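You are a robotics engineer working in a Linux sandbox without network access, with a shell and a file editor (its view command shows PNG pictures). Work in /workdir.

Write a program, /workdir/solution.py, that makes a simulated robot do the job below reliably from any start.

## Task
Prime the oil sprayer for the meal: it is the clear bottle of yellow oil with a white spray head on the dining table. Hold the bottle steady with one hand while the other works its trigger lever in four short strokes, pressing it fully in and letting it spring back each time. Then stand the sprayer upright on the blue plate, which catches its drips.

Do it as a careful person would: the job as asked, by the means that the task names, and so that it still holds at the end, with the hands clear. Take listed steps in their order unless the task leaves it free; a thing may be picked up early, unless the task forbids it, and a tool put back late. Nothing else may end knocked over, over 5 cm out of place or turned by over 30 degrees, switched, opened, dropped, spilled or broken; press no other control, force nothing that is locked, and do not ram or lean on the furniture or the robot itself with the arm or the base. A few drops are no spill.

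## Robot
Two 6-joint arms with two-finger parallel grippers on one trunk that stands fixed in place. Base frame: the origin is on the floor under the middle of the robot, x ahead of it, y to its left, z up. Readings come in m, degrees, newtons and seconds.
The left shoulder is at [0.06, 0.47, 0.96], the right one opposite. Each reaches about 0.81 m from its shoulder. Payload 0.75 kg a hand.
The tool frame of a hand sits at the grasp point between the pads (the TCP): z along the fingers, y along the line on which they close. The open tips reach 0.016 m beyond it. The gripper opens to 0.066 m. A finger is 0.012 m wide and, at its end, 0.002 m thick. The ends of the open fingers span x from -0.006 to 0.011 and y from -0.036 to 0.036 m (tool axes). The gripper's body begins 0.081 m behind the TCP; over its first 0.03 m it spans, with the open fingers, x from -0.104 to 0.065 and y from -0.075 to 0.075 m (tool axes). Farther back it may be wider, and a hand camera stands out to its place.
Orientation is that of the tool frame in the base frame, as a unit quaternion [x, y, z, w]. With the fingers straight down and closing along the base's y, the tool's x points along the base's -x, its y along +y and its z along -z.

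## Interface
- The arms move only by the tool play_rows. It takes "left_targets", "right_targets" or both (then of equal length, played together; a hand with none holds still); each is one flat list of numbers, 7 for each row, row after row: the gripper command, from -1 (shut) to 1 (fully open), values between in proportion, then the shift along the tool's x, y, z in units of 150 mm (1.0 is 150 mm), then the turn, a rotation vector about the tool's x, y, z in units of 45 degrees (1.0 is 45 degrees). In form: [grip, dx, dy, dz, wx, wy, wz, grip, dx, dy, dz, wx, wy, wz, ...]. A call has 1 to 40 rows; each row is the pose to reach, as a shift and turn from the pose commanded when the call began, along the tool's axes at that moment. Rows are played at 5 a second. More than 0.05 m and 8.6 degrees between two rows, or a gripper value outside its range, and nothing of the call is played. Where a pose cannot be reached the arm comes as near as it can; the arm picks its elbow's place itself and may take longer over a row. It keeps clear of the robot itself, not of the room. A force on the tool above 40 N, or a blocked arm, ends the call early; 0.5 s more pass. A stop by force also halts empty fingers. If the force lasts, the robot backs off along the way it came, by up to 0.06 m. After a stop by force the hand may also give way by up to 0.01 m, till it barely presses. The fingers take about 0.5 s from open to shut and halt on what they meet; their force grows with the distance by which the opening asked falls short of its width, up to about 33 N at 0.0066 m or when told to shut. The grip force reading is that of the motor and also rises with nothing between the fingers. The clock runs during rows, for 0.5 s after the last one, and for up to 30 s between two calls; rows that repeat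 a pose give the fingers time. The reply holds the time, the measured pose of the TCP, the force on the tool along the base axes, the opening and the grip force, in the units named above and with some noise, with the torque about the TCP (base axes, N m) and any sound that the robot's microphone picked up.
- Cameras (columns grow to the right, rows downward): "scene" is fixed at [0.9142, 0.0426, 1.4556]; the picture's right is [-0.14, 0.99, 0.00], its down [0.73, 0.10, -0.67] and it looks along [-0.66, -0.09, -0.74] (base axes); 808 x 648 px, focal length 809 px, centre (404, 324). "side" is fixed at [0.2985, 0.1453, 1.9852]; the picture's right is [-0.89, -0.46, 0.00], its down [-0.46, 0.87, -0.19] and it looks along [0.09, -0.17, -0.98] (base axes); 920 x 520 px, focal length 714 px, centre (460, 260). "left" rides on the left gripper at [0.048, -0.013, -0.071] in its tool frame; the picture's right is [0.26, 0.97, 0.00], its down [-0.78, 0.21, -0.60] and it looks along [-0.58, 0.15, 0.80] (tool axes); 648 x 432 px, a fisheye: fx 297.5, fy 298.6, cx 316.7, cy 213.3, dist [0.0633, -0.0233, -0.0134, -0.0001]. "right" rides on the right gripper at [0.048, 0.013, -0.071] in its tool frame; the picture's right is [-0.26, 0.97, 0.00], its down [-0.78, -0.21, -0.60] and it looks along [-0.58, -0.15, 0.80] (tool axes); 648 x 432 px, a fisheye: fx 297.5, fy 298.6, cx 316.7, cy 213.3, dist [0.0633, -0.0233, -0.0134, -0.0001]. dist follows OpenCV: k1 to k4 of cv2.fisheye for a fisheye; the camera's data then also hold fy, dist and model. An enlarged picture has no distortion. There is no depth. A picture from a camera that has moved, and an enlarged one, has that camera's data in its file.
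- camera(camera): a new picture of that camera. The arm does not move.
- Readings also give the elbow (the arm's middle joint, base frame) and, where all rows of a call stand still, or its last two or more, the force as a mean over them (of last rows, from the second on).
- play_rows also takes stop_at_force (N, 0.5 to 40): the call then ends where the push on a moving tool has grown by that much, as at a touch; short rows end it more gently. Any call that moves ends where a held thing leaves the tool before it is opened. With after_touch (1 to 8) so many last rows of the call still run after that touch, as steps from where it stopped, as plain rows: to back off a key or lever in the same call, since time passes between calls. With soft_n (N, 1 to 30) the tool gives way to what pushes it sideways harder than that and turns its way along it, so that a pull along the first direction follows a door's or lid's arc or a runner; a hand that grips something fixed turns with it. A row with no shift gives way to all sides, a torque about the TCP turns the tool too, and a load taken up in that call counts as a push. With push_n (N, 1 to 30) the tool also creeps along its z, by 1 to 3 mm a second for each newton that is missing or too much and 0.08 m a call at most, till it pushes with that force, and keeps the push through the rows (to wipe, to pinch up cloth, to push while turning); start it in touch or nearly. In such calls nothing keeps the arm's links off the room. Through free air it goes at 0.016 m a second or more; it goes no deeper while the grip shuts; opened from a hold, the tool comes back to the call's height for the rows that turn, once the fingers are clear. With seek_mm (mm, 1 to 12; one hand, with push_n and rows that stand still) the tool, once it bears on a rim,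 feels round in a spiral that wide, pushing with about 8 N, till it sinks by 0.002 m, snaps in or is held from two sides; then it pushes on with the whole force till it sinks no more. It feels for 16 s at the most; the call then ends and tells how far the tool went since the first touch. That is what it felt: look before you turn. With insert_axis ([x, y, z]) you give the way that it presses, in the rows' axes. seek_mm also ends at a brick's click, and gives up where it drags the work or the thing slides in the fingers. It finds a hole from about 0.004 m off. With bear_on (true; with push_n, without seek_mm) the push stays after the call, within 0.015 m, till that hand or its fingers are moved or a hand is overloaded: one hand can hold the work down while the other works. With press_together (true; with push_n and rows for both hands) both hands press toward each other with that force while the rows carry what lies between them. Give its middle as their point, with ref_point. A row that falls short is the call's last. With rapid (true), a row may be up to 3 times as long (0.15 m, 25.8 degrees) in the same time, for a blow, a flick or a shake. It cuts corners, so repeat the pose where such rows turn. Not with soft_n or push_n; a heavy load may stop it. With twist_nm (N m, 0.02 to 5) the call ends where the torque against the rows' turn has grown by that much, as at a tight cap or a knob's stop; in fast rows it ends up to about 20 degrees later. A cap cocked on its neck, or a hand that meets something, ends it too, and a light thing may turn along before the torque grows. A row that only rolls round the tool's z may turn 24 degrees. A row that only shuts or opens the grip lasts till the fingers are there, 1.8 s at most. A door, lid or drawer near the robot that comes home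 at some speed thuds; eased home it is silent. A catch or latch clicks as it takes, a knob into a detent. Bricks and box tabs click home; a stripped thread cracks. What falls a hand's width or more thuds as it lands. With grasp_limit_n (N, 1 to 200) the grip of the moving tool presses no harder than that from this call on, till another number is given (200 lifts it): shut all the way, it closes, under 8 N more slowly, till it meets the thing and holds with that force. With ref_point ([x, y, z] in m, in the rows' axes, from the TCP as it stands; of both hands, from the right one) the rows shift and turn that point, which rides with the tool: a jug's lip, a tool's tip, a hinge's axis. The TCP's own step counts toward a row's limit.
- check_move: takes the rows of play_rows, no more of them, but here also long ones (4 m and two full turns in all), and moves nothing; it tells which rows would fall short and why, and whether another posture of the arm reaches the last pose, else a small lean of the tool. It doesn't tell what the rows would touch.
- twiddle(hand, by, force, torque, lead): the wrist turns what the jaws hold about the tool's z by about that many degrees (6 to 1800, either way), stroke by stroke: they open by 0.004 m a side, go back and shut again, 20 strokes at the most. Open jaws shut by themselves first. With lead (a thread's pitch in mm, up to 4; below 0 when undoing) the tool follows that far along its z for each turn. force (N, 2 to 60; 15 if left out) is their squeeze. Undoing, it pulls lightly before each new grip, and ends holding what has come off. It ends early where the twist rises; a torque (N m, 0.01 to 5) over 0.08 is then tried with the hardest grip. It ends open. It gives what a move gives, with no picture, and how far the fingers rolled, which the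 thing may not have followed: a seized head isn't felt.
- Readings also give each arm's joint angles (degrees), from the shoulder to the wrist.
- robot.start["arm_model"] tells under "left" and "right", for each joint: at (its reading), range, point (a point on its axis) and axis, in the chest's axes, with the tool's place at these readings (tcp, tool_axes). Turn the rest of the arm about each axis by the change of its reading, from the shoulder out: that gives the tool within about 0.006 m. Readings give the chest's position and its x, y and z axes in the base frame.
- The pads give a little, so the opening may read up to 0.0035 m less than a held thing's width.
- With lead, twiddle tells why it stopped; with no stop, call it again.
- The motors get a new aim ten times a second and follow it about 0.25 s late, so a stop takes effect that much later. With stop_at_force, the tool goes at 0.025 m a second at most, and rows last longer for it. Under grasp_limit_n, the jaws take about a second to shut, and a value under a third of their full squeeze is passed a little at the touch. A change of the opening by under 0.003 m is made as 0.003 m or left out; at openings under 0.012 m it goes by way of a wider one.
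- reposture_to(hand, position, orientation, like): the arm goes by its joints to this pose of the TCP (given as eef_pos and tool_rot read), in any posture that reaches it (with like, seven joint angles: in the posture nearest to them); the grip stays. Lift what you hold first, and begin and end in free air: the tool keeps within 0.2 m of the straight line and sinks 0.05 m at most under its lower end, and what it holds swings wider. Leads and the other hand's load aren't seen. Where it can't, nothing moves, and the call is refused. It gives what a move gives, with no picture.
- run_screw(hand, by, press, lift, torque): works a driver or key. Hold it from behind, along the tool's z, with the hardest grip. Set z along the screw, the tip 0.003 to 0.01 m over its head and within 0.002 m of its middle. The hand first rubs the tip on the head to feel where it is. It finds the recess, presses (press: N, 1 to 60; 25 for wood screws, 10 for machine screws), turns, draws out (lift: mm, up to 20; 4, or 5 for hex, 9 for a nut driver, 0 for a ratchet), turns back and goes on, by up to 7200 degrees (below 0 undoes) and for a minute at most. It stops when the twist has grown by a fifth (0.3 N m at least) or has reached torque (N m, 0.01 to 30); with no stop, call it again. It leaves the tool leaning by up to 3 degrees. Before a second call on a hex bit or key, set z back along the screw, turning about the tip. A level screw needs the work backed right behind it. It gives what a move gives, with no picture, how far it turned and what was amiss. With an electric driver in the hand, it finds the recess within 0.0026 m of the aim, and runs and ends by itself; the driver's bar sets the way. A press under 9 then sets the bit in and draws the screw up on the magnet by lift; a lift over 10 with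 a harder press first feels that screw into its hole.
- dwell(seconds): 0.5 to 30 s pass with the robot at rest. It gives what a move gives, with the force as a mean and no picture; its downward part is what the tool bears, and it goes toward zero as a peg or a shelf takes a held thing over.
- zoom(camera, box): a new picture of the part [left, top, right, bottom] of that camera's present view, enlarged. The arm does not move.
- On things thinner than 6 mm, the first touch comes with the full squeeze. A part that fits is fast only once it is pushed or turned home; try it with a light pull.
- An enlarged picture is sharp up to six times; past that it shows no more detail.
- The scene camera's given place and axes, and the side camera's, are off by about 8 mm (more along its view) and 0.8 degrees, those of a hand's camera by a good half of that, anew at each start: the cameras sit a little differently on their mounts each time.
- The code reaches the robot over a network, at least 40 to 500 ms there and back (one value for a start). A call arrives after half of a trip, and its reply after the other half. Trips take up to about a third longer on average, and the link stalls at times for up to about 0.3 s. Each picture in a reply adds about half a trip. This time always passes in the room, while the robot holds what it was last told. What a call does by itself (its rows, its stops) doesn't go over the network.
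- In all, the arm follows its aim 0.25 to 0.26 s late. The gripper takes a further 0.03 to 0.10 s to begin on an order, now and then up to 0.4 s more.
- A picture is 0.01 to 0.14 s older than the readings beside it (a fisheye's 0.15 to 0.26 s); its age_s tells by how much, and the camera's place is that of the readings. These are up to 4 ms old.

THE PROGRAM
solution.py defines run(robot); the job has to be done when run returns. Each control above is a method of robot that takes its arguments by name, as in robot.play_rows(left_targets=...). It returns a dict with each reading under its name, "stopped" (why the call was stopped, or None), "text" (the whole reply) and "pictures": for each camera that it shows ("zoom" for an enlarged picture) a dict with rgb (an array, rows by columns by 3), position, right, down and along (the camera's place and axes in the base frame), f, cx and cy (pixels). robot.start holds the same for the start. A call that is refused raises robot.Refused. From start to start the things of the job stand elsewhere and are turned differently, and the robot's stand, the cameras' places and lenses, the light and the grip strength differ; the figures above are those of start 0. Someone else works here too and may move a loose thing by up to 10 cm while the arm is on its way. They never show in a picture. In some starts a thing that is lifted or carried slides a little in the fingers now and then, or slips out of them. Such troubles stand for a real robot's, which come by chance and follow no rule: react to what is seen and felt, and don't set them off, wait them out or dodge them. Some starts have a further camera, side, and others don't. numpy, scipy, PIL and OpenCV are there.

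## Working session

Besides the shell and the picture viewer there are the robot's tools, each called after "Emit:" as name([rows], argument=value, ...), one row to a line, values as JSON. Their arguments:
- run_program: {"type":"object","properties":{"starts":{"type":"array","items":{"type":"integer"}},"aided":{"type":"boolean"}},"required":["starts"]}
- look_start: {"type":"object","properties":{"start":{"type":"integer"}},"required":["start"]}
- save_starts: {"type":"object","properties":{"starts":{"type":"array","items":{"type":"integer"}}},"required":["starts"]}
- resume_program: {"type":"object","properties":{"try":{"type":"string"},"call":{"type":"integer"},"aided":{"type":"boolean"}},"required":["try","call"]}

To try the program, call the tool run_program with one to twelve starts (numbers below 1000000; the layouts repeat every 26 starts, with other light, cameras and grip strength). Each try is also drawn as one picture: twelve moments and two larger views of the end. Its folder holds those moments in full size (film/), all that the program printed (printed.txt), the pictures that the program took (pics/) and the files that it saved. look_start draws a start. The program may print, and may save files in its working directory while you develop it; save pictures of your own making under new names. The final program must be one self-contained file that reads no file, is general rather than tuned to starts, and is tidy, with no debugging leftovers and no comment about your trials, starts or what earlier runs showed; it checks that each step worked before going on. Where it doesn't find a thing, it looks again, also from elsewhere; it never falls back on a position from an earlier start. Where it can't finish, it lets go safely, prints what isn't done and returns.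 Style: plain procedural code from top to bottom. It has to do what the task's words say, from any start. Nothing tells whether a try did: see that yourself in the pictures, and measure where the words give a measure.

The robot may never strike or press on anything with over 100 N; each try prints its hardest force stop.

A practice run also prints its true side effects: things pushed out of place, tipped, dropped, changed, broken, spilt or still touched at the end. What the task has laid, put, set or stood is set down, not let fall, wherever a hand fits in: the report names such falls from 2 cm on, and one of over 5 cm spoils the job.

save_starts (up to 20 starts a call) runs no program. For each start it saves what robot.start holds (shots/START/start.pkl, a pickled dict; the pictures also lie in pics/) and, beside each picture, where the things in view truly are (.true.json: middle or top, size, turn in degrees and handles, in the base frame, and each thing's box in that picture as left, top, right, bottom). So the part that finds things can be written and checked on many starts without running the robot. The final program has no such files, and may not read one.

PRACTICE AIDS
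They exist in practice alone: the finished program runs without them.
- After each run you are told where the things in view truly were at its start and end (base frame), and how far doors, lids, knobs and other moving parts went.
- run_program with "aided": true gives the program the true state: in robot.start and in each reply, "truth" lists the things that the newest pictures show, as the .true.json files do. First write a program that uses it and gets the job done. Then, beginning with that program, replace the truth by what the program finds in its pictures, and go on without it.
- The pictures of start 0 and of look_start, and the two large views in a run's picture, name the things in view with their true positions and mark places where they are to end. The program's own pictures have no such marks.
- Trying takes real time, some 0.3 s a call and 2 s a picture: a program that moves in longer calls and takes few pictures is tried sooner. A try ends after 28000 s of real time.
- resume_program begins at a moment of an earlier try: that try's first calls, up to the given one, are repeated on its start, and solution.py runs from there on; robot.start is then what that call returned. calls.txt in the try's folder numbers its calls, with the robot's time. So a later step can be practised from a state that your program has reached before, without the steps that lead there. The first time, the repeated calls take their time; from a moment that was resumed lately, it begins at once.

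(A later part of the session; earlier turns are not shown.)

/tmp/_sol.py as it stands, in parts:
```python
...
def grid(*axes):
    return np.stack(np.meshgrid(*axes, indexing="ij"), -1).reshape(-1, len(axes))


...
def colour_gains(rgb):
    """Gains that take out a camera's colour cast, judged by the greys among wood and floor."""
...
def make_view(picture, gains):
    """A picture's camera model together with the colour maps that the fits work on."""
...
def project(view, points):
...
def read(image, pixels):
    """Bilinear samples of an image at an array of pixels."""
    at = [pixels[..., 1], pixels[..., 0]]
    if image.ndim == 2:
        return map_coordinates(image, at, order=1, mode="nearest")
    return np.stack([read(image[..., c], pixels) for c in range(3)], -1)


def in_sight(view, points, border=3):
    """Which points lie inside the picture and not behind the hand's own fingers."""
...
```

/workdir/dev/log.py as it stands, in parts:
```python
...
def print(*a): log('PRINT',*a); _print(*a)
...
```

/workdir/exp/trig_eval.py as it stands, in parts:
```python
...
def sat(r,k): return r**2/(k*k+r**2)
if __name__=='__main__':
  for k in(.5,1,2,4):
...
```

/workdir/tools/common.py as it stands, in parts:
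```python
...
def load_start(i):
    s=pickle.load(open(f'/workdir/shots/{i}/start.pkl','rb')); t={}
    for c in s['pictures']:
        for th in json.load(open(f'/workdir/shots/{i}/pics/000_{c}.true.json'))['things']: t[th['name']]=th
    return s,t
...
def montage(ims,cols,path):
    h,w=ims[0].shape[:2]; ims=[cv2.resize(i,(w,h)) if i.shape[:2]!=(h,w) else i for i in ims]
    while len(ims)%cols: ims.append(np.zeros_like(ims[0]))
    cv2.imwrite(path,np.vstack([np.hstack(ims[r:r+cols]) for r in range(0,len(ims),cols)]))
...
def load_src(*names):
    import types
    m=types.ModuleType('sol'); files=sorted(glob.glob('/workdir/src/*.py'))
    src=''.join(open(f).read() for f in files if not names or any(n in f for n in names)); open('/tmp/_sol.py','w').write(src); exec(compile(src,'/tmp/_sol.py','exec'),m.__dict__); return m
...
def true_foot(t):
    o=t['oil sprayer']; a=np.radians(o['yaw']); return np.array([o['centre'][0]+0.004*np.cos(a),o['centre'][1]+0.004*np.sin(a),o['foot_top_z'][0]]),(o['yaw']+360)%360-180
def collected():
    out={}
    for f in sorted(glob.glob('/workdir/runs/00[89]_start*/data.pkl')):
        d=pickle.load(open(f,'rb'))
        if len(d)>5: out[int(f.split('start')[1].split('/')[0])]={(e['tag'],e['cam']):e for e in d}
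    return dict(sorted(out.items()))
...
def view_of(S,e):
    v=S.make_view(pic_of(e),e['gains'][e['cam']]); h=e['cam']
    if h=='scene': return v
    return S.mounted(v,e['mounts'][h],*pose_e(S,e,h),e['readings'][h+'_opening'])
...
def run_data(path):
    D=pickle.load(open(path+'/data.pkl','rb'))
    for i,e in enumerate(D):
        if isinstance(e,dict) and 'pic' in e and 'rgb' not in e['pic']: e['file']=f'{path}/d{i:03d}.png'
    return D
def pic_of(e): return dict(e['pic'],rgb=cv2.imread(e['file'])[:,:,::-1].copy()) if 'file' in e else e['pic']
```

```bash
cd /workdir; cat src/20_motion.py; cat tools/t_plan.py; cat tools/common.py; cat dev/log.py; cat tools/build.sh; tools/build.sh dev/log.py
```

```text
# ---------------------------------------------------------------- the arms

def aim(direction, pitch):
    """Tool axes for fingers that point along an azimuth, pitch degrees below level, camera underneath."""
    return turn("z", direction) @ turn("y", 90 + pitch)


def forward(hand, joints):
    """Tool pose for the angles of base, shoulder, elbow and the three wrist joints."""
    base, shoulder, elbow, twist, bend, roll = joints
    upper = turn("z", base) @ turn("y", shoulder)
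    fore = upper @ turn("y", elbow)
    tool = fore @ turn("ZYZ", [twist, bend, roll])
    return SHOULDER[hand] + upper @ UPPER_ARM + FOREARM * fore[:, 2] + HAND * tool[:, 2], tool


def inverse(hand, tcp, tool):
    """Joint angles for a tool pose, with the elbow up and the wrist bent upward, as work at the table needs."""
    wrist = tcp - HAND * tool[:, 2] - SHOULDER[hand]
    stretch, upper = np.linalg.norm(wrist), np.linalg.norm(UPPER_ARM)
    slope = np.degrees(np.arccos(wrist[2] / stretch))

    def corner(near, far):
        return np.degrees(np.arccos(np.clip((near ** 2 + stretch ** 2 - far ** 2) / (2 * near * stretch), -1, 1)))

    shoulder = slope - corner(upper, FOREARM) - np.degrees(np.arcsin(UPPER_ARM[0] / upper))
    fore = slope + corner(FOREARM, upper)
    rest = (turn("z", azimuth(wrist)) @ turn("y", fore)).T @ tool
    return np.array([azimuth(wrist), shoulder, fore - shoulder, azimuth(-rest[:, 2]),
                     -np.degrees(np.arccos(np.clip(rest[2, 2], -1, 1))), azimuth(rest[2] * [1, -1, 0])])


def raised(hand, pose):
    """Joint angles that have the wrist as at a pose, but high above everything on the table."""
    return np.append(inverse(hand, pose[0] + CLEARANCE * UP, pose[1])[:3], inverse(hand, *pose)[3:])


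def call(job, name, **arguments):
    reply = getattr(job.robot, name)(**arguments)
    if "left_eef_pos" in reply:
        job.readings = reply
    return reply


def pose_of(job, hand):
    return (np.array(job.readings[hand + "_eef_pos"]),
            Rotation.from_quat(job.readings[hand + "_tool_rot"]).as_matrix())


def joints_of(job, hand):
    return inverse(hand, *pose_of(job, hand))


def rotation_vector(matrix):
    return Rotation.from_matrix(matrix).as_rotvec()


def pose_error(job, hand, goal):
    """The shift and the turn (rotation vector) that would take a hand to a goal pose."""
    tcp, tool = pose_of(job, hand)
    return np.array([goal[0] - tcp, rotation_vector(goal[1] @ tool.T)])


def push_lead(hand, joints, force, offset=(0, 0, 0)):
    """How far each joint must be led, in degrees, for the tool to exert a force at an offset along its axes."""
    places = [tcp + tool @ offset for tcp, tool in
              (forward(hand, joints + np.degrees(step)) for step in 1e-4 * np.eye(7, 6))]
    return GIVE * ((places[:6] - places[6]) @ force) / 1e-4


def sag(job, hand, joints):
    """The lead with which an arm stays at these joint angles under its own weight and its load."""
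    return SAG + job.trim[hand] + push_lead(hand, joints, WEIGHT * UP * (hand == job.holder))


def travel(job, hand, joints, halvings=2):
    """Swing an arm through free air to the given joint angles, in shorter legs if one is refused."""
    lead = SAG + np.clip(SLACK_GAIN * (joints - joints_of(job, hand)), -SLACK, SLACK)
    tcp, tool = forward(hand, joints + lead)
    try:
        reply = call(job, "reposture_to", hand=hand, position=tcp.tolist(),
                     orientation=Rotation.from_matrix(tool).as_quat().tolist(),
                     like=np.insert(joints * MIRROR[hand], 2, 0).tolist())
    except job.robot.Refused as refusal:
        if not halvings:
            raise Trouble(f"the {hand} arm finds no way: {refusal}") from refusal
        halfway = (np.delete(job.readings[hand + "_joint angles"], 2) * MIRROR[hand] + joints) / 2
        for leg in (halfway, joints):
            travel(job, hand, leg, halvings - 1)
        return
    job.lead[hand], job.trim[hand] = lead, np.zeros(6)
    if reply["stopped"]:
        raise Trouble(f"the {hand} arm was stopped on its way: {reply['stopped']}")


def descend(job, hand, pose):
    """Take a hand from up high to a pose near the table, coming down from straight above."""
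    travel(job, hand, raised(hand, pose))
    job.low[hand] = True
    travel(job, hand, inverse(hand, *pose))


def play(job, aims, **options):
    """Take arms through lists of joint aims, the first of which is the one that they have now."""
    targets = {}
    for hand, (start, *rest) in aims.items():
        origin, axes = forward(hand, start)
        poses = (forward(hand, joints) for joints in rest)
        steps = [np.append((tcp - origin) @ axes, rotation_vector(axes.T @ tool)) for tcp, tool in poses]
        targets[hand + "_targets"] = np.insert(steps / ROW_UNITS, 0, job.grip[hand], 1).ravel().tolist()
    stopped = call(job, "play_rows", **targets, **options)["stopped"]
    for hand in aims:
        joints = joints_of(job, hand)
        balance = sag(job, hand, joints)
        job.lead[hand] = balance + np.clip(aims[hand][-1] - joints - balance, -SLACK, SLACK) * (not stopped)
    return stopped


def drive(job, hand, goal, speed, **options):
    """Play one straight move and return why it was stopped, if it was.

    Friction leaves every joint some slack: each is led by that much the way it has to go, and let go at the end.
    """
    (tcp, tool), (shift, twist) = pose_of(job, hand), pose_error(job, hand, goal)
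    rows = int(np.clip(np.ceil(5 * (np.linalg.norm(shift) + 0.3 * np.linalg.norm(twist)) / speed), 2, 36))
    joints = joints_of(job, hand)
    aims = [joints + job.lead[hand]]
    slack = job.lead[hand] - sag(job, hand, joints)
    for phase in np.linspace(0, 1, rows + 1)[1:]:
        part = phase - 0.1 * np.sin(2 * np.pi * phase)
        before, joints = joints, inverse(hand, tcp + part * shift, spin(part * twist) @ tool)
        slack = np.clip(slack + SLACK_GAIN * (joints - before), -SLACK, SLACK)
        aims.append(joints + sag(job, hand, joints) + slack)
    return play(job, {hand: aims + [aims[-1]] * 3 + [aims[-1] - slack]}, **options)


def move(job, hand, goal, speed, tolerance):
    """Move in a straight line and correct until the readings show the hand at its goal.

    What shoulder and elbow fall short by is put down to gravity and kept as a trim for the moves that follow.
    """
    for _ in range(5):
        if np.linalg.norm(pose_error(job, hand, goal) * [[1], [0.1]], axis=1).max() < tolerance:
            return
        stopped = drive(job, hand, goal, speed)
        if stopped:
            raise Trouble(f"a move of the {hand} hand was stopped: {stopped}")
        shortfall = (inverse(hand, *goal) - joints_of(job, hand)) * (SAG != 0)
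        job.trim[hand] = np.clip(job.trim[hand] + 0.6 * shortfall, -1.5, 1.5)
    if np.linalg.norm(pose_error(job, hand, goal)[0]) > tolerance + 0.006:
        raise Trouble(f"the {hand} hand does not get to its goal")


def set_grip(job, hand, grip):
    job.grip[hand] = grip
    call(job, "play_rows", **{hand + "_targets": [grip, 0, 0, 0, 0, 0, 0] * 4})
import sys,time; sys.path.insert(0,'/workdir/tools')
from common import *
from multiprocessing import Pool
S=load_src()
def one(i):
    s,T=load_start(i); f,nz=true_foot(T); pl=np.array([*T['side plate']['centre'][:2],.75])
    if 'mug' not in T: T['mug']={'centre':[.62,-.37 if i not in(9,18,22,25) else -.2]}
    ob=np.array([np.array([*T[n]['centre'][:2],.75])+[a,b,0] for n,r in(('mug',.015),('tea jug',.04)) if n in T for a,b in((r,0),(-r,0),(0,r),(0,-r))]).reshape(-1,3)
    sc=S.SimpleNamespace(foot=f,nozzle=nz,plate=pl,obstacles=ob,home=f); line=f'{i:2d} {f[:2].round(2)} P{pl[:2].round(2)}'; t0=time.time()
    B=lambda h,f,d:S.burden(h,S.hold_pose(f,d))
    for step in range(4):
        p=S.plan_grasp(sc,False,[])
        line+=f" | {p.hand[0]} {p.grasp}>{p.direction:.0f} {'PLATE' if np.allclose(p.foot,pl) else p.foot[:2].round(2)} c{p.cost:.1f} B{B(p.hand,sc.foot,p.grasp):.2f}>{B(p.hand,p.foot,p.direction):.2f}"
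        if p.final:
            c,_,d=S.choose_placing(sc,p.hand,p.direction); line+=f" put {d} B{B(p.hand,pl,d):.2f}"; break
        sc.foot=p.foot; sc.nozzle+=p.direction-p.grasp
    return line+f' {time.time()-t0:.0f}s'
with Pool(2) as p: print('\n'.join(p.map(one,range(26))))
import pickle,json,numpy as np,cv2,glob,os
def load_start(i):
    s=pickle.load(open(f'/workdir/shots/{i}/start.pkl','rb')); t={}
    for c in s['pictures']:
        for th in json.load(open(f'/workdir/shots/{i}/pics/000_{c}.true.json'))['things']: t[th['name']]=th
    return s,t
def load_pic(path):
    p=json.load(open(path[:-4]+'.json')); p={k:(np.array(v) if isinstance(v,list) else v) for k,v in p.items()}
    p['rgb']=cv2.imread(path)[:,:,::-1].copy(); return p
def proj(p,X):
    d=np.asarray(X,float)-p['position']; x,y,z=d@p['right'],d@p['down'],d@p['along']
    if p.get('model')=='fisheye':
        r=np.hypot(x,y)+1e-12; t=np.arctan2(r,z); k=p['dist']; td=t*(1+k[0]*t**2+k[1]*t**4+k[2]*t**6+k[3]*t**8)
        return np.stack([p['cx']+p['f']*td*x/r,p['cy']+p['fy']*td*y/r],-1)
    z=np.maximum(z,1e-3)
    return np.stack([p['cx']+p['f']*x/z,p['cy']+p.get('fy',p['f'])*y/z],-1)
def montage(ims,cols,path):
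    h,w=ims[0].shape[:2]; ims=[cv2.resize(i,(w,h)) if i.shape[:2]!=(h,w) else i for i in ims]
    while len(ims)%cols: ims.append(np.zeros_like(ims[0]))
    cv2.imwrite(path,np.vstack([np.hstack(ims[r:r+cols]) for r in range(0,len(ims),cols)]))
def wire(im,pic,O,taz,R=np.eye(3),col=(0,0,255),s=1):
    a=np.radians(taz); n=np.array([np.cos(a),np.sin(a),0]); m=np.array([-n[1],n[0],0]); th=np.linspace(0,2*np.pi,60)
    def dr(P): cv2.polylines(im,[np.round(((proj(pic,O+P@R.T)+0.5)*s-0.5)*8).astype(np.int32)],False,col,1,cv2.LINE_AA,3)
    for r,z in ((0.027,0.006),(0.027,0.095),(0.0225,0.135),(0.0235,0.172),(0.0235,0.232)): dr(np.stack([r*np.cos(th),r*np.sin(th),0*th+z],1))
    for seg in ([(0.031,0,0.22),(0.046,0,0.18),(0.051,0,0.166)],[(0,.009,.24),(.038,.009,.24),(.038,-.009,.24),(0,-.009,.24)]): dr(np.array([q[0]*n+q[1]*m+[0,0,q[2]] for q in seg]))
def load_src(*names):
    import types
    m=types.ModuleType('sol'); files=sorted(glob.glob('/workdir/src/*.py'))
    src=''.join(open(f).read() for f in files if not names or any(n in f for n in names)); open('/tmp/_sol.py','w').write(src); exec(compile(src,'/tmp/_sol.py','exec'),m.__dict__); return m
def draw(S,view,pose,names=('oil','head','nozzle','trigger'),s=1,im=None):
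    if im is None: im=cv2.resize((view['rgb'][:,:,::-1]*255).astype(np.uint8),None,fx=s,fy=s,interpolation=cv2.INTER_CUBIC)
    for n in names:
        P,_=S.placed_outline(view,pose,n)
        if len(P):
            for uv,ok in zip(S.project(view,P),S.in_sight(view,P)): cv2.circle(im,tuple(np.round(((uv+0.5)*s-0.5)*8).astype(int).tolist()),8,(0,0,255) if ok else (255,0,0),-1,cv2.LINE_AA,3)
    return im
def true_foot(t):
    o=t['oil sprayer']; a=np.radians(o['yaw']); return np.array([o['centre'][0]+0.004*np.cos(a),o['centre'][1]+0.004*np.sin(a),o['foot_top_z'][0]]),(o['yaw']+360)%360-180
def collected():
    out={}
    for f in sorted(glob.glob('/workdir/runs/00[89]_start*/data.pkl')):
        d=pickle.load(open(f,'rb'))
        if len(d)>5: out[int(f.split('start')[1].split('/')[0])]={(e['tag'],e['cam']):e for e in d}
    return dict(sorted(out.items()))
def views_of(S,d):
    """calibrated views for one collected start"""
    gains={c:S.colour_gains(d['start',c]['pic']['rgb']) for c in('left','right','scene')}; mounts={}; V={}
    def pose(e,h): r=e['readings']; return np.array(r[h+'_eef_pos']),S.Rotation.from_quat(r[h+'_tool_rot']).as_matrix(),r[h+'_opening']
    for h in('left','right'): mounts[h]=S.calibrate_mount(S.make_view(d['start',h]['pic'],gains[h]),*pose(d['start',h],h))
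    for (tag,c),e in d.items():
        v=S.make_view(e['pic'],gains[c]); V[tag,c]=v if c=='scene' else S.mounted(v,mounts[c],*pose(e,c))
    return V
def view_of(S,e):
    v=S.make_view(pic_of(e),e['gains'][e['cam']]); h=e['cam']
    if h=='scene': return v
    return S.mounted(v,e['mounts'][h],*pose_e(S,e,h),e['readings'][h+'_opening'])
def pose_e(S,e,h): r=e['readings']; return np.array(r[h+'_eef_pos']),S.Rotation.from_quat(r[h+'_tool_rot']).as_matrix()
def run_data(path):
    D=pickle.load(open(path+'/data.pkl','rb'))
    for i,e in enumerate(D):
        if isinstance(e,dict) and 'pic' in e and 'rgb' not in e['pic']: e['file']=f'{path}/d{i:03d}.png'
    return D
def pic_of(e): return dict(e['pic'],rgb=cv2.imread(e['file'])[:,:,::-1].copy()) if 'file' in e else e['pic']


# ======== dev logging
import pickle, time as _time, traceback
np.set_printoptions(suppress=True,linewidth=200)
LOG=open('log.txt','w'); DATA=[]; TRUTH={}; STACK=[]
_print=print
def log(*a): LOG.write('  '*len(STACK)+' '.join(map(str,a))+'\n'); LOG.flush()
def print(*a): log('PRINT',*a); _print(*a)
def tr():
    o=TRUTH.get('oil sprayer')
    if not o: return ''
    a=np.radians(o['yaw']); return f"[true ({o['centre'][0]+0.004*np.cos(a):.3f},{o['centre'][1]+0.004*np.sin(a):.3f},{o['foot_top_z'][0]:.3f}) nz {wrap(o['yaw']+180):.0f} tilt {o.get('tilt')} trig {TRUTH.get('oil sprayer trigger',{}).get('now')}]"
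_call=call; NCALL=[0]
def call(job,name,**k):
    r=_call(job,name,**k); NCALL[0]+=1
    TRUTH.update({t['name']:t for t in r.get('truth',[])})
    if r.get('stopped'): log('STOPPED',name,r['stopped'],'|',r.get('text','')[:300])
    if name=='camera':
        pic=dict(r['pictures'][k['camera']]); cv2.imwrite(f'd{len(DATA):03d}.png',pic.pop('rgb')[:,:,::-1],[cv2.IMWRITE_PNG_COMPRESSION,1]); log(f'pic {len(DATA)}',k['camera']) if 0 else None
        DATA.append(dict(n=NCALL[0],tag='/'.join(STACK),cam=k['camera'],pic=pic,readings={a:b for a,b in job.readings.items() if a not in('pictures','arm_model')},truth=dict(TRUTH),held=getattr(job,'held',None),holder=getattr(job,'holder',None),gains=job.gains,mounts=job.mounts))
    else:
        t=r.get('text','')
        for l in t.split('\n'):
            if 'out of reach' in l: log('REACH',l)
        if 'sound' in t.lower() or 'microphone' in t.lower(): log('SOUND',[l for l in t.split('\n') if 'sound' in l.lower() or 'microphone' in l.lower()])
    return r
def _wrap(name,after=None):
    f=globals()[name]
    def g(*a,**k):
        log(f'>{name} #{NCALL[0]}',*[np.round(x,3) if isinstance(x,(np.ndarray,float)) else x for x in a if isinstance(x,(str,int,float,np.ndarray,np.integer))]); STACK.append(name)
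        try: r=f(*a,**k)
        except Trouble as e: raise
        finally: STACK.pop()
        if after: log(f'<{name}',after(r,*a))
        return r
    globals()[name]=g
def _after(name,after):
    f=globals()[name]
    def g(*a,**k):
        r=f(*a,**k); log(name,after(r,*a,**k)); return r
    globals()[name]=g
def ps(p): return f'[{len(DATA)-1}] None' if p is None else f"[{len(DATA)-1}] foot {np.round(p['foot'],4)} lean {np.round(np.degrees(p['axes'][:2,2]),1)} nz {azimuth(p['axes'][:,0]):.1f} q {([round(float(v),2) for v in p.get('quality',{}).values()])}"
def hs(job,h): return f"{h[0]} {np.round(job.readings[h+'_eef_pos'],3)} F{np.round(job.readings[h+'_force']).astype(int)} o{job.readings[h+'_opening']}"
def inh(job): 
    a=job.held['axes']; return f"grip point in tool {np.round((job.held['foot']+GRASP_HEIGHT*a[:,2])*1e3,1)} axis {np.round(np.degrees(a[:,2]),1)} nozzle {np.degrees(np.arctan2(a[1,0],a[2,0])):.1f}"
_after('drive',lambda r,job,h,g,*a,**k:f"{hs(job,h)} err {np.round(-pose_error(job,h,g)[0]*1e3,1)} {np.round(-np.degrees(pose_error(job,h,g)[1]),1)} t{job.readings['t']} {tr()}")
_after('travel',lambda r,job,h,g,*a:f"{hs(job,h)} err {np.round(-pose_error(job,h,forward(h,g))[0]*1e3,1)} q{job.readings[h+'_joint angles']} t{job.readings['t']}")
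_after('set_grip',lambda r,job,h,g:f"{hs(job,h)} {tr()}")
_after('search_sprayer',lambda r,*a:ps(r))
_fit=fit_sprayer
def fit_sprayer(*a):
    r=_fit(*a); DATA[-1].setdefault('fits',[]).append(dict(start=a[1],args=a[2:],result=r))
    if 'survey' not in STACK and 'prime' not in STACK or 'approach_trigger' in STACK or merit(r)<2.1 and 'survey' not in STACK: log('fit',ps(r))
    return r
_after('search_plate',lambda r,*a:f"{np.round(r[0],3)} {r[1]:.2f} true {TRUTH.get('side plate',{}).get('centre')}")
_after('plan_grasp',lambda r,*a:str(r).replace('np.float64','').replace('np.int64',''))
_after('trigger_angle',lambda r,job:f"{r} {inh(job)} {tr()} [{len(DATA)-1}] push {job.push:.1f} F {[np.round(np.linalg.norm(job.readings[h+'_force'])) .item() for h in SIDE]} o{job.readings[job.holder+'_opening']} ")
_mh=measure_hold
def measure_hold(job,**k):
    r=_mh(job,**k)
    if 'prime' not in STACK: log('hold',inh(job),f"z{held_foot(job)[2]:.3f}",tr())
    return r
_dr=drive; JOINTS=[]
def drive(job,h,g,*a,**k):
    q0=joints_of(job,h); trim=job.trim[h].copy(); r=_dr(job,h,g,*a,**k)
    JOINTS.append(dict(hand=h,q0=q0,goal=inverse(h,*g),q=joints_of(job,h),trim=trim,holder=job.holder==h,tag='/'.join(STACK)))
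    return r

_wrap('survey',lambda s,job:'None' if not s else f"foot {np.round(s.foot,3)} nz {s.nozzle} plate {np.round(s.plate,3)} obst {len(s.obstacles)} {tr()}")
_wrap('grasp',lambda r,job,*a:f"{inh(job)} shift {np.round(job.shift,3)} {tr()}")
_wrap('approach_trigger',lambda r,*a:np.round(r[0],4))
for n in ('carry','prime','set_down','straighten','withdraw','stroke'): _wrap(n)
_run=run
def run(robot):
    TRUTH.update({t['name']:t for t in robot.start.get('truth',[])}); t0=_time.process_time()
    try: _run(robot)
    except Exception as e: log(traceback.format_exc()); _print('EXC',repr(e)[:200])
    log('END calls',NCALL[0],'cpu',round(_time.process_time()-t0,1),tr())
    pickle.dump(DATA,open('data.pkl','wb')); pickle.dump(JOINTS,open('joints.pkl','wb'))
#!/bin/bash
cd /workdir; cat src/*.py "$@" > solution.py; python3 -m py_compile solution.py && wc -l solution.py
1327 solution.py
```

```bash
cd /workdir; export OMP_NUM_THREADS=1 OPENBLAS_NUM_THREADS=1; python3 tools/t_plan.py
```

```text
 0 [ 0.49 -0.13] P[0.51 0.07] | r 55>78 [ 0.49 -0.09] c3.0 B1.69>1.82 put 50 B2.19 0s
 1 [ 0.34 -0.22] P[0.54 0.02] | r 125>-30 [ 0.4  -0.15] c6.9 B1.38>1.63 | r 110>70 [ 0.42 -0.13] c1.7 B1.59>1.53 put 60 B2.15 1s
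 2 [ 0.59 -0.2 ] P[0.51 0.04] | r -20>92 PLATE c13.9 B1.93>2.22 put 70 B2.15 0s
 3 [ 0.63 -0.19] P[0.49 0.07] | r 0>88 [ 0.57 -0.07] c9.2 B2.02>2.13 put 55 B2.17 1s
 4 [ 0.54 -0.13] P[0.51 0.07] | r 30>80 [ 0.53 -0.09] c4.1 B1.80>1.95 put 50 B2.19 0s
 5 [ 0.62 -0.17] P[0.51 0.12] | r 35>30 [ 0.57 -0.03] c27.9 B1.97>2.09 | r 50>30 [ 0.57 -0.03] c27.4 B2.09>2.09 | r 50>30 [ 0.57 -0.03] c26.8 B2.09>2.09 | r 70>15 [ 0.57 -0.03] c23.4 B2.13>2.12 2s
 6 [ 0.56 -0.04] P[0.51 0.12] | r 10>65 [ 0.56 -0.04] c18.4 B2.09>2.08 | l -45>-80 PLATE c14.3 B2.22>1.83 put -80 B1.83 0s
 7 [ 0.56 -0.13] P[0.51 0.07] | r -30>75 [ 0.56 -0.13] c12.2 B2.04>1.94 | r -25>85 [ 0.55 -0.09] c7.3 B2.02>2.01 put 50 B2.19 1s
 8 [ 0.61 -0.13] P[0.51 0.12] | r -15>70 [ 0.57 -0.03] c22.7 B2.10>2.12 | l -50>-80 PLATE c16.3 B2.24>1.83 put -80 B1.83 1s
 9 [ 0.46 -0.06] P[0.47 0.12] | r 70>10 [ 0.46 -0.05] c3.5 B1.79>1.85 | l -40>-75 PLATE c0.7 B2.04>1.71 put -75 B1.71 0s
10 [ 0.54 -0.19] P[ 0.48 -0.02] | r -45>88 PLATE c2.4 B1.93>1.99 put 85 B1.98 0s
11 [ 0.53 -0.18] P[0.48 0.05] | r -5>60 [ 0.53 -0.18] c5.4 B1.77>1.74 | r -15>78 [ 0.52 -0.11] c2.6 B1.81>1.86 put 75 B2.11 1s
12 [ 0.59 -0.17] P[0.51 0.07] | r -15>20 [ 0.59 -0.17] c12.1 B1.98>1.88 | r -10>88 [ 0.56 -0.09] c9.4 B1.96>2.08 put 50 B2.19 1s
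13 [ 0.52 -0.03] P[0.49 0.24] | l -30>-85 [0.51 0.04] c2.6 B2.11>2.00 put -85 B1.63 0s
14 [ 0.61 -0.19] P[0.48 0.02] | r 30>92 PLATE c1.1 B1.89>2.08 put 90 B2.07 0s
15 [ 0.54 -0.18] P[0.56 0.07] | r -25>85 [ 0.54 -0.18] c20.5 B1.85>1.85 | r -15>85 [ 0.55 -0.09] c17.5 B1.81>2.01 put 50 B2.30 1s
16 [ 0.34 -0.15] P[ 0.52 -0.06] | l -85>-45 [ 0.37 -0.13] c8.7 B2.14>2.13 | r 105>82 PLATE c0.8 B1.54>1.99 put 80 B1.98 1s
17 [ 0.53 -0.16] P[0.52 0.06] | r 80>-35 [ 0.53 -0.16] c9.2 B1.81>1.91 | r 75>80 [ 0.53 -0.1 ] c5.3 B1.79>1.91 put 50 B2.21 1s
18 [ 0.47 -0.11] P[0.48 0.16] | r 70>60 [ 0.47 -0.  ] c4.4 B1.69>1.93 | l -15>-90 [ 0.47 -0.  ] c1.8 B1.99>2.02 put -90 B1.72 1s
19 [ 0.34 -0.17] P[ 0.55 -0.03] | r 115>120 [ 0.41 -0.12] c5.4 B1.43>1.75 | r -20>68 [ 0.39 -0.13] c1.3 B1.70>1.43 put 65 B2.08 1s
20 [ 0.37 -0.14] P[ 0.55 -0.03] | r 105>20 [ 0.41 -0.11] c4.6 B1.51>1.54 | r 100>72 [ 0.41 -0.11] c1.1 B1.66>1.55 put 70 B2.09 1s
21 [ 0.68 -0.13] P[ 0.51 -0.01] | r 40>10 [ 0.64 -0.1 ] c22.3 B2.21>2.17 | r 45>88 PLATE c4.8 B2.15>2.08 put 85 B2.07 1s
22 [ 0.52 -0.04] P[0.49 0.25] | r -10>75 [0.51 0.03] c6.9 B2.07>2.12 | l -90>-82 [0.51 0.05] c1.6 B2.06>1.96 put -80 B1.59 1s
23 [ 0.32 -0.2 ] P[0.53 0.01] | r 125>120 [ 0.41 -0.11] c6.2 B1.35>1.75 | r -25>72 [ 0.41 -0.11] c1.4 B1.74>1.55 put 70 B2.10 1s
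24 [ 0.52 -0.13] P[0.51 0.07] | r -5>78 [ 0.52 -0.09] c3.5 B1.82>1.89 put 50 B2.19 0s
25 [ 0.52 -0.05] P[0.51 0.12] | r 0>70 [ 0.52 -0.04] c9.8 B2.00>1.97 | l -50>-80 PLATE c6.4 B2.14>1.83 put -80 B1.83 0s
```

```bash
cd /workdir; python3 - <<'E'
import sys; sys.path.insert(0,'tools')
from common import *
for i in range(26):
    s,T=load_start(i); f,nz=true_foot(T)
    print(i, 'bottle',f[:2].round(2),round(nz), {k:(np.round(v.get('centre',v.get('top',[0,0]))[:2],2).tolist(), round(v.get('yaw',0))) for k,v in T.items() if k not in('oil sprayer','oil sprayer trigger')})
print(T)
E
```

```text
0 bottle [ 0.49 -0.13] 145 {'side plate': ([0.51, 0.07], 90)}
1 bottle [ 0.34 -0.22] -5 {'side plate': ([0.54, 0.02], 130), 'mug': ([0.32, -0.42], -155)}
2 bottle [ 0.59 -0.2 ] -109 {'side plate': ([0.51, 0.04], -89), 'mug': ([0.62, -0.37], -110)}
3 bottle [ 0.63 -0.19] 89 {'side plate': ([0.49, 0.07], -5), 'mug': ([0.62, -0.32], -110)}
4 bottle [ 0.54 -0.13] 118 {'side plate': ([0.51, 0.07], 90)}
5 bottle [ 0.62 -0.17] -28 {'side plate': ([0.51, 0.12], 90), 'mug': ([0.62, -0.32], -110)}
6 bottle [ 0.56 -0.04] 171 {'side plate': ([0.51, 0.12], 90), 'mug': ([0.62, -0.32], -110)}
7 bottle [ 0.56 -0.13] -42 {'side plate': ([0.51, 0.07], 90)}
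8 bottle [ 0.61 -0.13] 133 {'side plate': ([0.51, 0.12], 90), 'mug': ([0.62, -0.32], -110)}
9 bottle [ 0.46 -0.06] -68 {'side plate': ([0.47, 0.12], 3)}
10 bottle [ 0.54 -0.19] 38 {'side plate': ([0.48, -0.02], -91), 'mug': ([0.62, -0.37], -110)}
11 bottle [ 0.53 -0.18] 11 {'side plate': ([0.48, 0.05], -90), 'mug': ([0.62, -0.37], -110)}
12 bottle [ 0.59 -0.17] 45 {'side plate': ([0.51, 0.07], 90), 'mug': ([0.62, -0.37], -110)}
13 bottle [ 0.52 -0.03] -118 {'side plate': ([0.49, 0.24], -7), 'mug': ([0.62, -0.17], -110)}
14 bottle [ 0.61 -0.19] -62 {'side plate': ([0.48, 0.02], 88), 'mug': ([0.62, -0.37], -110)}
15 bottle [ 0.54 -0.18] -35 {'side plate': ([0.56, 0.07], 90), 'mug': ([0.67, -0.37], -110)}
16 bottle [ 0.34 -0.15] 157 {'side plate': ([0.52, -0.06], 132), 'mug': ([0.32, -0.42], -155), 'tea jug': ([0.65, -0.38], -115), 'dinner plate': ([0.48, -0.58], 45)}
17 bottle [ 0.53 -0.16] -79 {'side plate': ([0.52, 0.06], 0)}
18 bottle [ 0.47 -0.11] 86 {'side plate': ([0.48, 0.16], -179)}
19 bottle [ 0.34 -0.17] 63 {'side plate': ([0.55, -0.03], 45), 'mug': ([0.32, -0.42], -155), 'tea jug': ([0.65, -0.38], -115), 'dinner plate': ([0.48, -0.58], 45)}
20 bottle [ 0.37 -0.14] -87 {'side plate': ([0.55, -0.03], 45), 'mug': ([0.32, -0.42], -155)}
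21 bottle [ 0.68 -0.13] 172 {'side plate': ([0.51, -0.01], 6)}
22 bottle [ 0.52 -0.04] 93 {'side plate': ([0.49, 0.25], 93)}
23 bottle [ 0.32 -0.2 ] 71 {'side plate': ([0.53, 0.01], -47), 'mug': ([0.32, -0.42], -155), 'tea jug': ([0.65, -0.38], -115), 'dinner plate': ([0.48, -0.58], 45)}
24 bottle [ 0.52 -0.13] 85 {'side plate': ([0.51, 0.07], 90)}
25 bottle [ 0.52 -0.05] 148 {'side plate': ([0.51, 0.12], 90)}
{'oil sprayer': {'name': 'oil sprayer', 'centre': [0.515, -0.05, 0.87], 'size': [0.068, 0.06, 0.24], 'yaw': -32.0, 'tilt': 0, 'foot_top_z': [0.75, 0.99], 'box': [261, 169, 334, 258]}, 'oil sprayer trigger': {'name': 'oil sprayer trigger', 'centre': [0.483, -0.03, 0.943], 'handles': [[0.479, -0.028, 0.93]], 'moves': 'turns', 'axis': [-0.53, -0.85, 0.0], 'pivot': [0.492, -0.036, 0.97], 'now': -0.0, 'shut_open': [0.0, 20.0], 'box': [268, 210, 278, 235]}, 'side plate': {'name': 'side plate', 'centre': [0.51, 0.12, 0.761], 'size': [0.21, 0.21, 0.021], 'yaw': 90.0, 'tilt': 0, 'foot_top_z': [0.75, 0.771], 'box': [144, 187, 273, 309]}}
```

```bash
cd /workdir; ls runs | tr '\n' ' '; cat > tools/t_edge0.py <<'E'
import sys; sys.path.insert(0,'/workdir/tools')
from common import *
S=load_src()
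def first_views(i):
    """first survey pictures of the latest run of start i"""
    for f in sorted(glob.glob(f'/workdir/runs/*_start{i}/data.pkl'),reverse=True):
        try: D=run_data(os.path.dirname(f))
        except Exception: continue
        if len(D)>2 and isinstance(D[0],dict) and D[0].get('cam')=='scene' and 'gains' in D[0]: return D[:3]
if __name__=='__main__':
    ims=[]
    xs=np.arange(.8,.15,-.0025); ys=np.arange(.4,-.5,-.0025)
    G=S.grid(xs,ys,[.75])
    for i in range(26):
        D=first_views(i)
        if not D: print(i,'none'); continue
        v=view_of(S,D[0]); im=S.read(v['rgb'],S.project(v,G))*S.in_sight(v,G)[:,None]
        im=(im.reshape(len(xs),len(ys),3)[:,:,::-1]*255).astype(np.uint8).copy(); cv2.putText(im,str(i),(5,20),0,.7,(0,0,255),2); ims.append(im)
    montage(ims,5,'/tmp/a.png')
E
python3 tools/t_edge0.py
```

```text
003_start15 004_start0 005_start0 006_start0 007_start0 008_start0 008_start1 008_start10 008_start11 008_start2 008_start3 008_start4 008_start5 008_start6 008_start7 008_start8 008_start9 009_start10 009_start12 009_start13 009_start14 009_start15 009_start16 009_start17 009_start18 009_start19 009_start20 009_start21 009_start22 010_start0 011_start0 012_start0 013_start0 014_start0 015_start0 015_start2 015_start3 015_start4 016_start4 017_start0 017_start13 017_start18 017_start3 017_start6 017_start8 018_start0 018_start3 018_start8 019_start0 020_start0 020_start3 020_start8 021_start0 021_start10 021_start12 021_start24 021_start25 021_start4 021_start6 021_start8 022_start25 023_start25 024_start25 025_start0 025_start10 025_start12 025_start13 025_start24 025_start25 026_start10 026_start12 026_start13 026_start24 027_start1 027_start12 027_start13 027_start2 027_start24 027_start3 028_start1 028_start12 028_start16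 028_start19 028_start20 028_start23 029_start23 030_start23 5 none
7 none
9 none
11 none
14 none
15 none
17 none
21 none
22 none
```

```bash
cd /workdir; cat > tools/t_edge0.py <<'E'
import sys; sys.path.insert(0,'/workdir/tools')
from common import *
S=load_src()
def scene_views():
    if os.path.exists('/tmp/sv.pkl'): return pickle.load(open('/tmp/sv.pkl','rb'))
    C=collected(); out={}
    for i in range(26):
        s,T=load_start(i); g=S.colour_gains(s['pictures']['scene']['rgb'])
        if i in C:
            ks=[k for k in C[i] if k[1]=='scene' and k[0]!='start']; pic=C[i][ks[0]]['pic']
        else:
            for f in sorted(glob.glob(f'/workdir/runs/*_start{i}/data.pkl'),reverse=True):
                D=run_data(os.path.dirname(f))
                if len(D)>2 and D[0].get('cam')=='scene' and 'gains' in D[0]: pic=pic_of(D[0]); break
        out[i]=(pic,g,T)
    pickle.dump(out,open('/tmp/sv.pkl','wb')); return out
if __name__=='__main__':
    ims=[]
    xs=np.arange(.8,.15,-.0025); ys=np.arange(.4,-.5,-.0025)
    G=S.grid(xs,ys,[.75])
    for i,(pic,g,T) in scene_views().items():
        v=S.make_view(pic,g); im=S.read(v['rgb'],S.project(v,G))*S.in_sight(v,G)[:,None]
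        im=(im.reshape(len(xs),len(ys),3)[:,:,::-1]*255).astype(np.uint8).copy(); cv2.putText(im,str(i),(5,20),0,.7,(0,0,255),2); ims.append(im)
    montage(ims,5,'/tmp/a.png')
E
python3 tools/t_edge0.py
```

```text
(no output)
```

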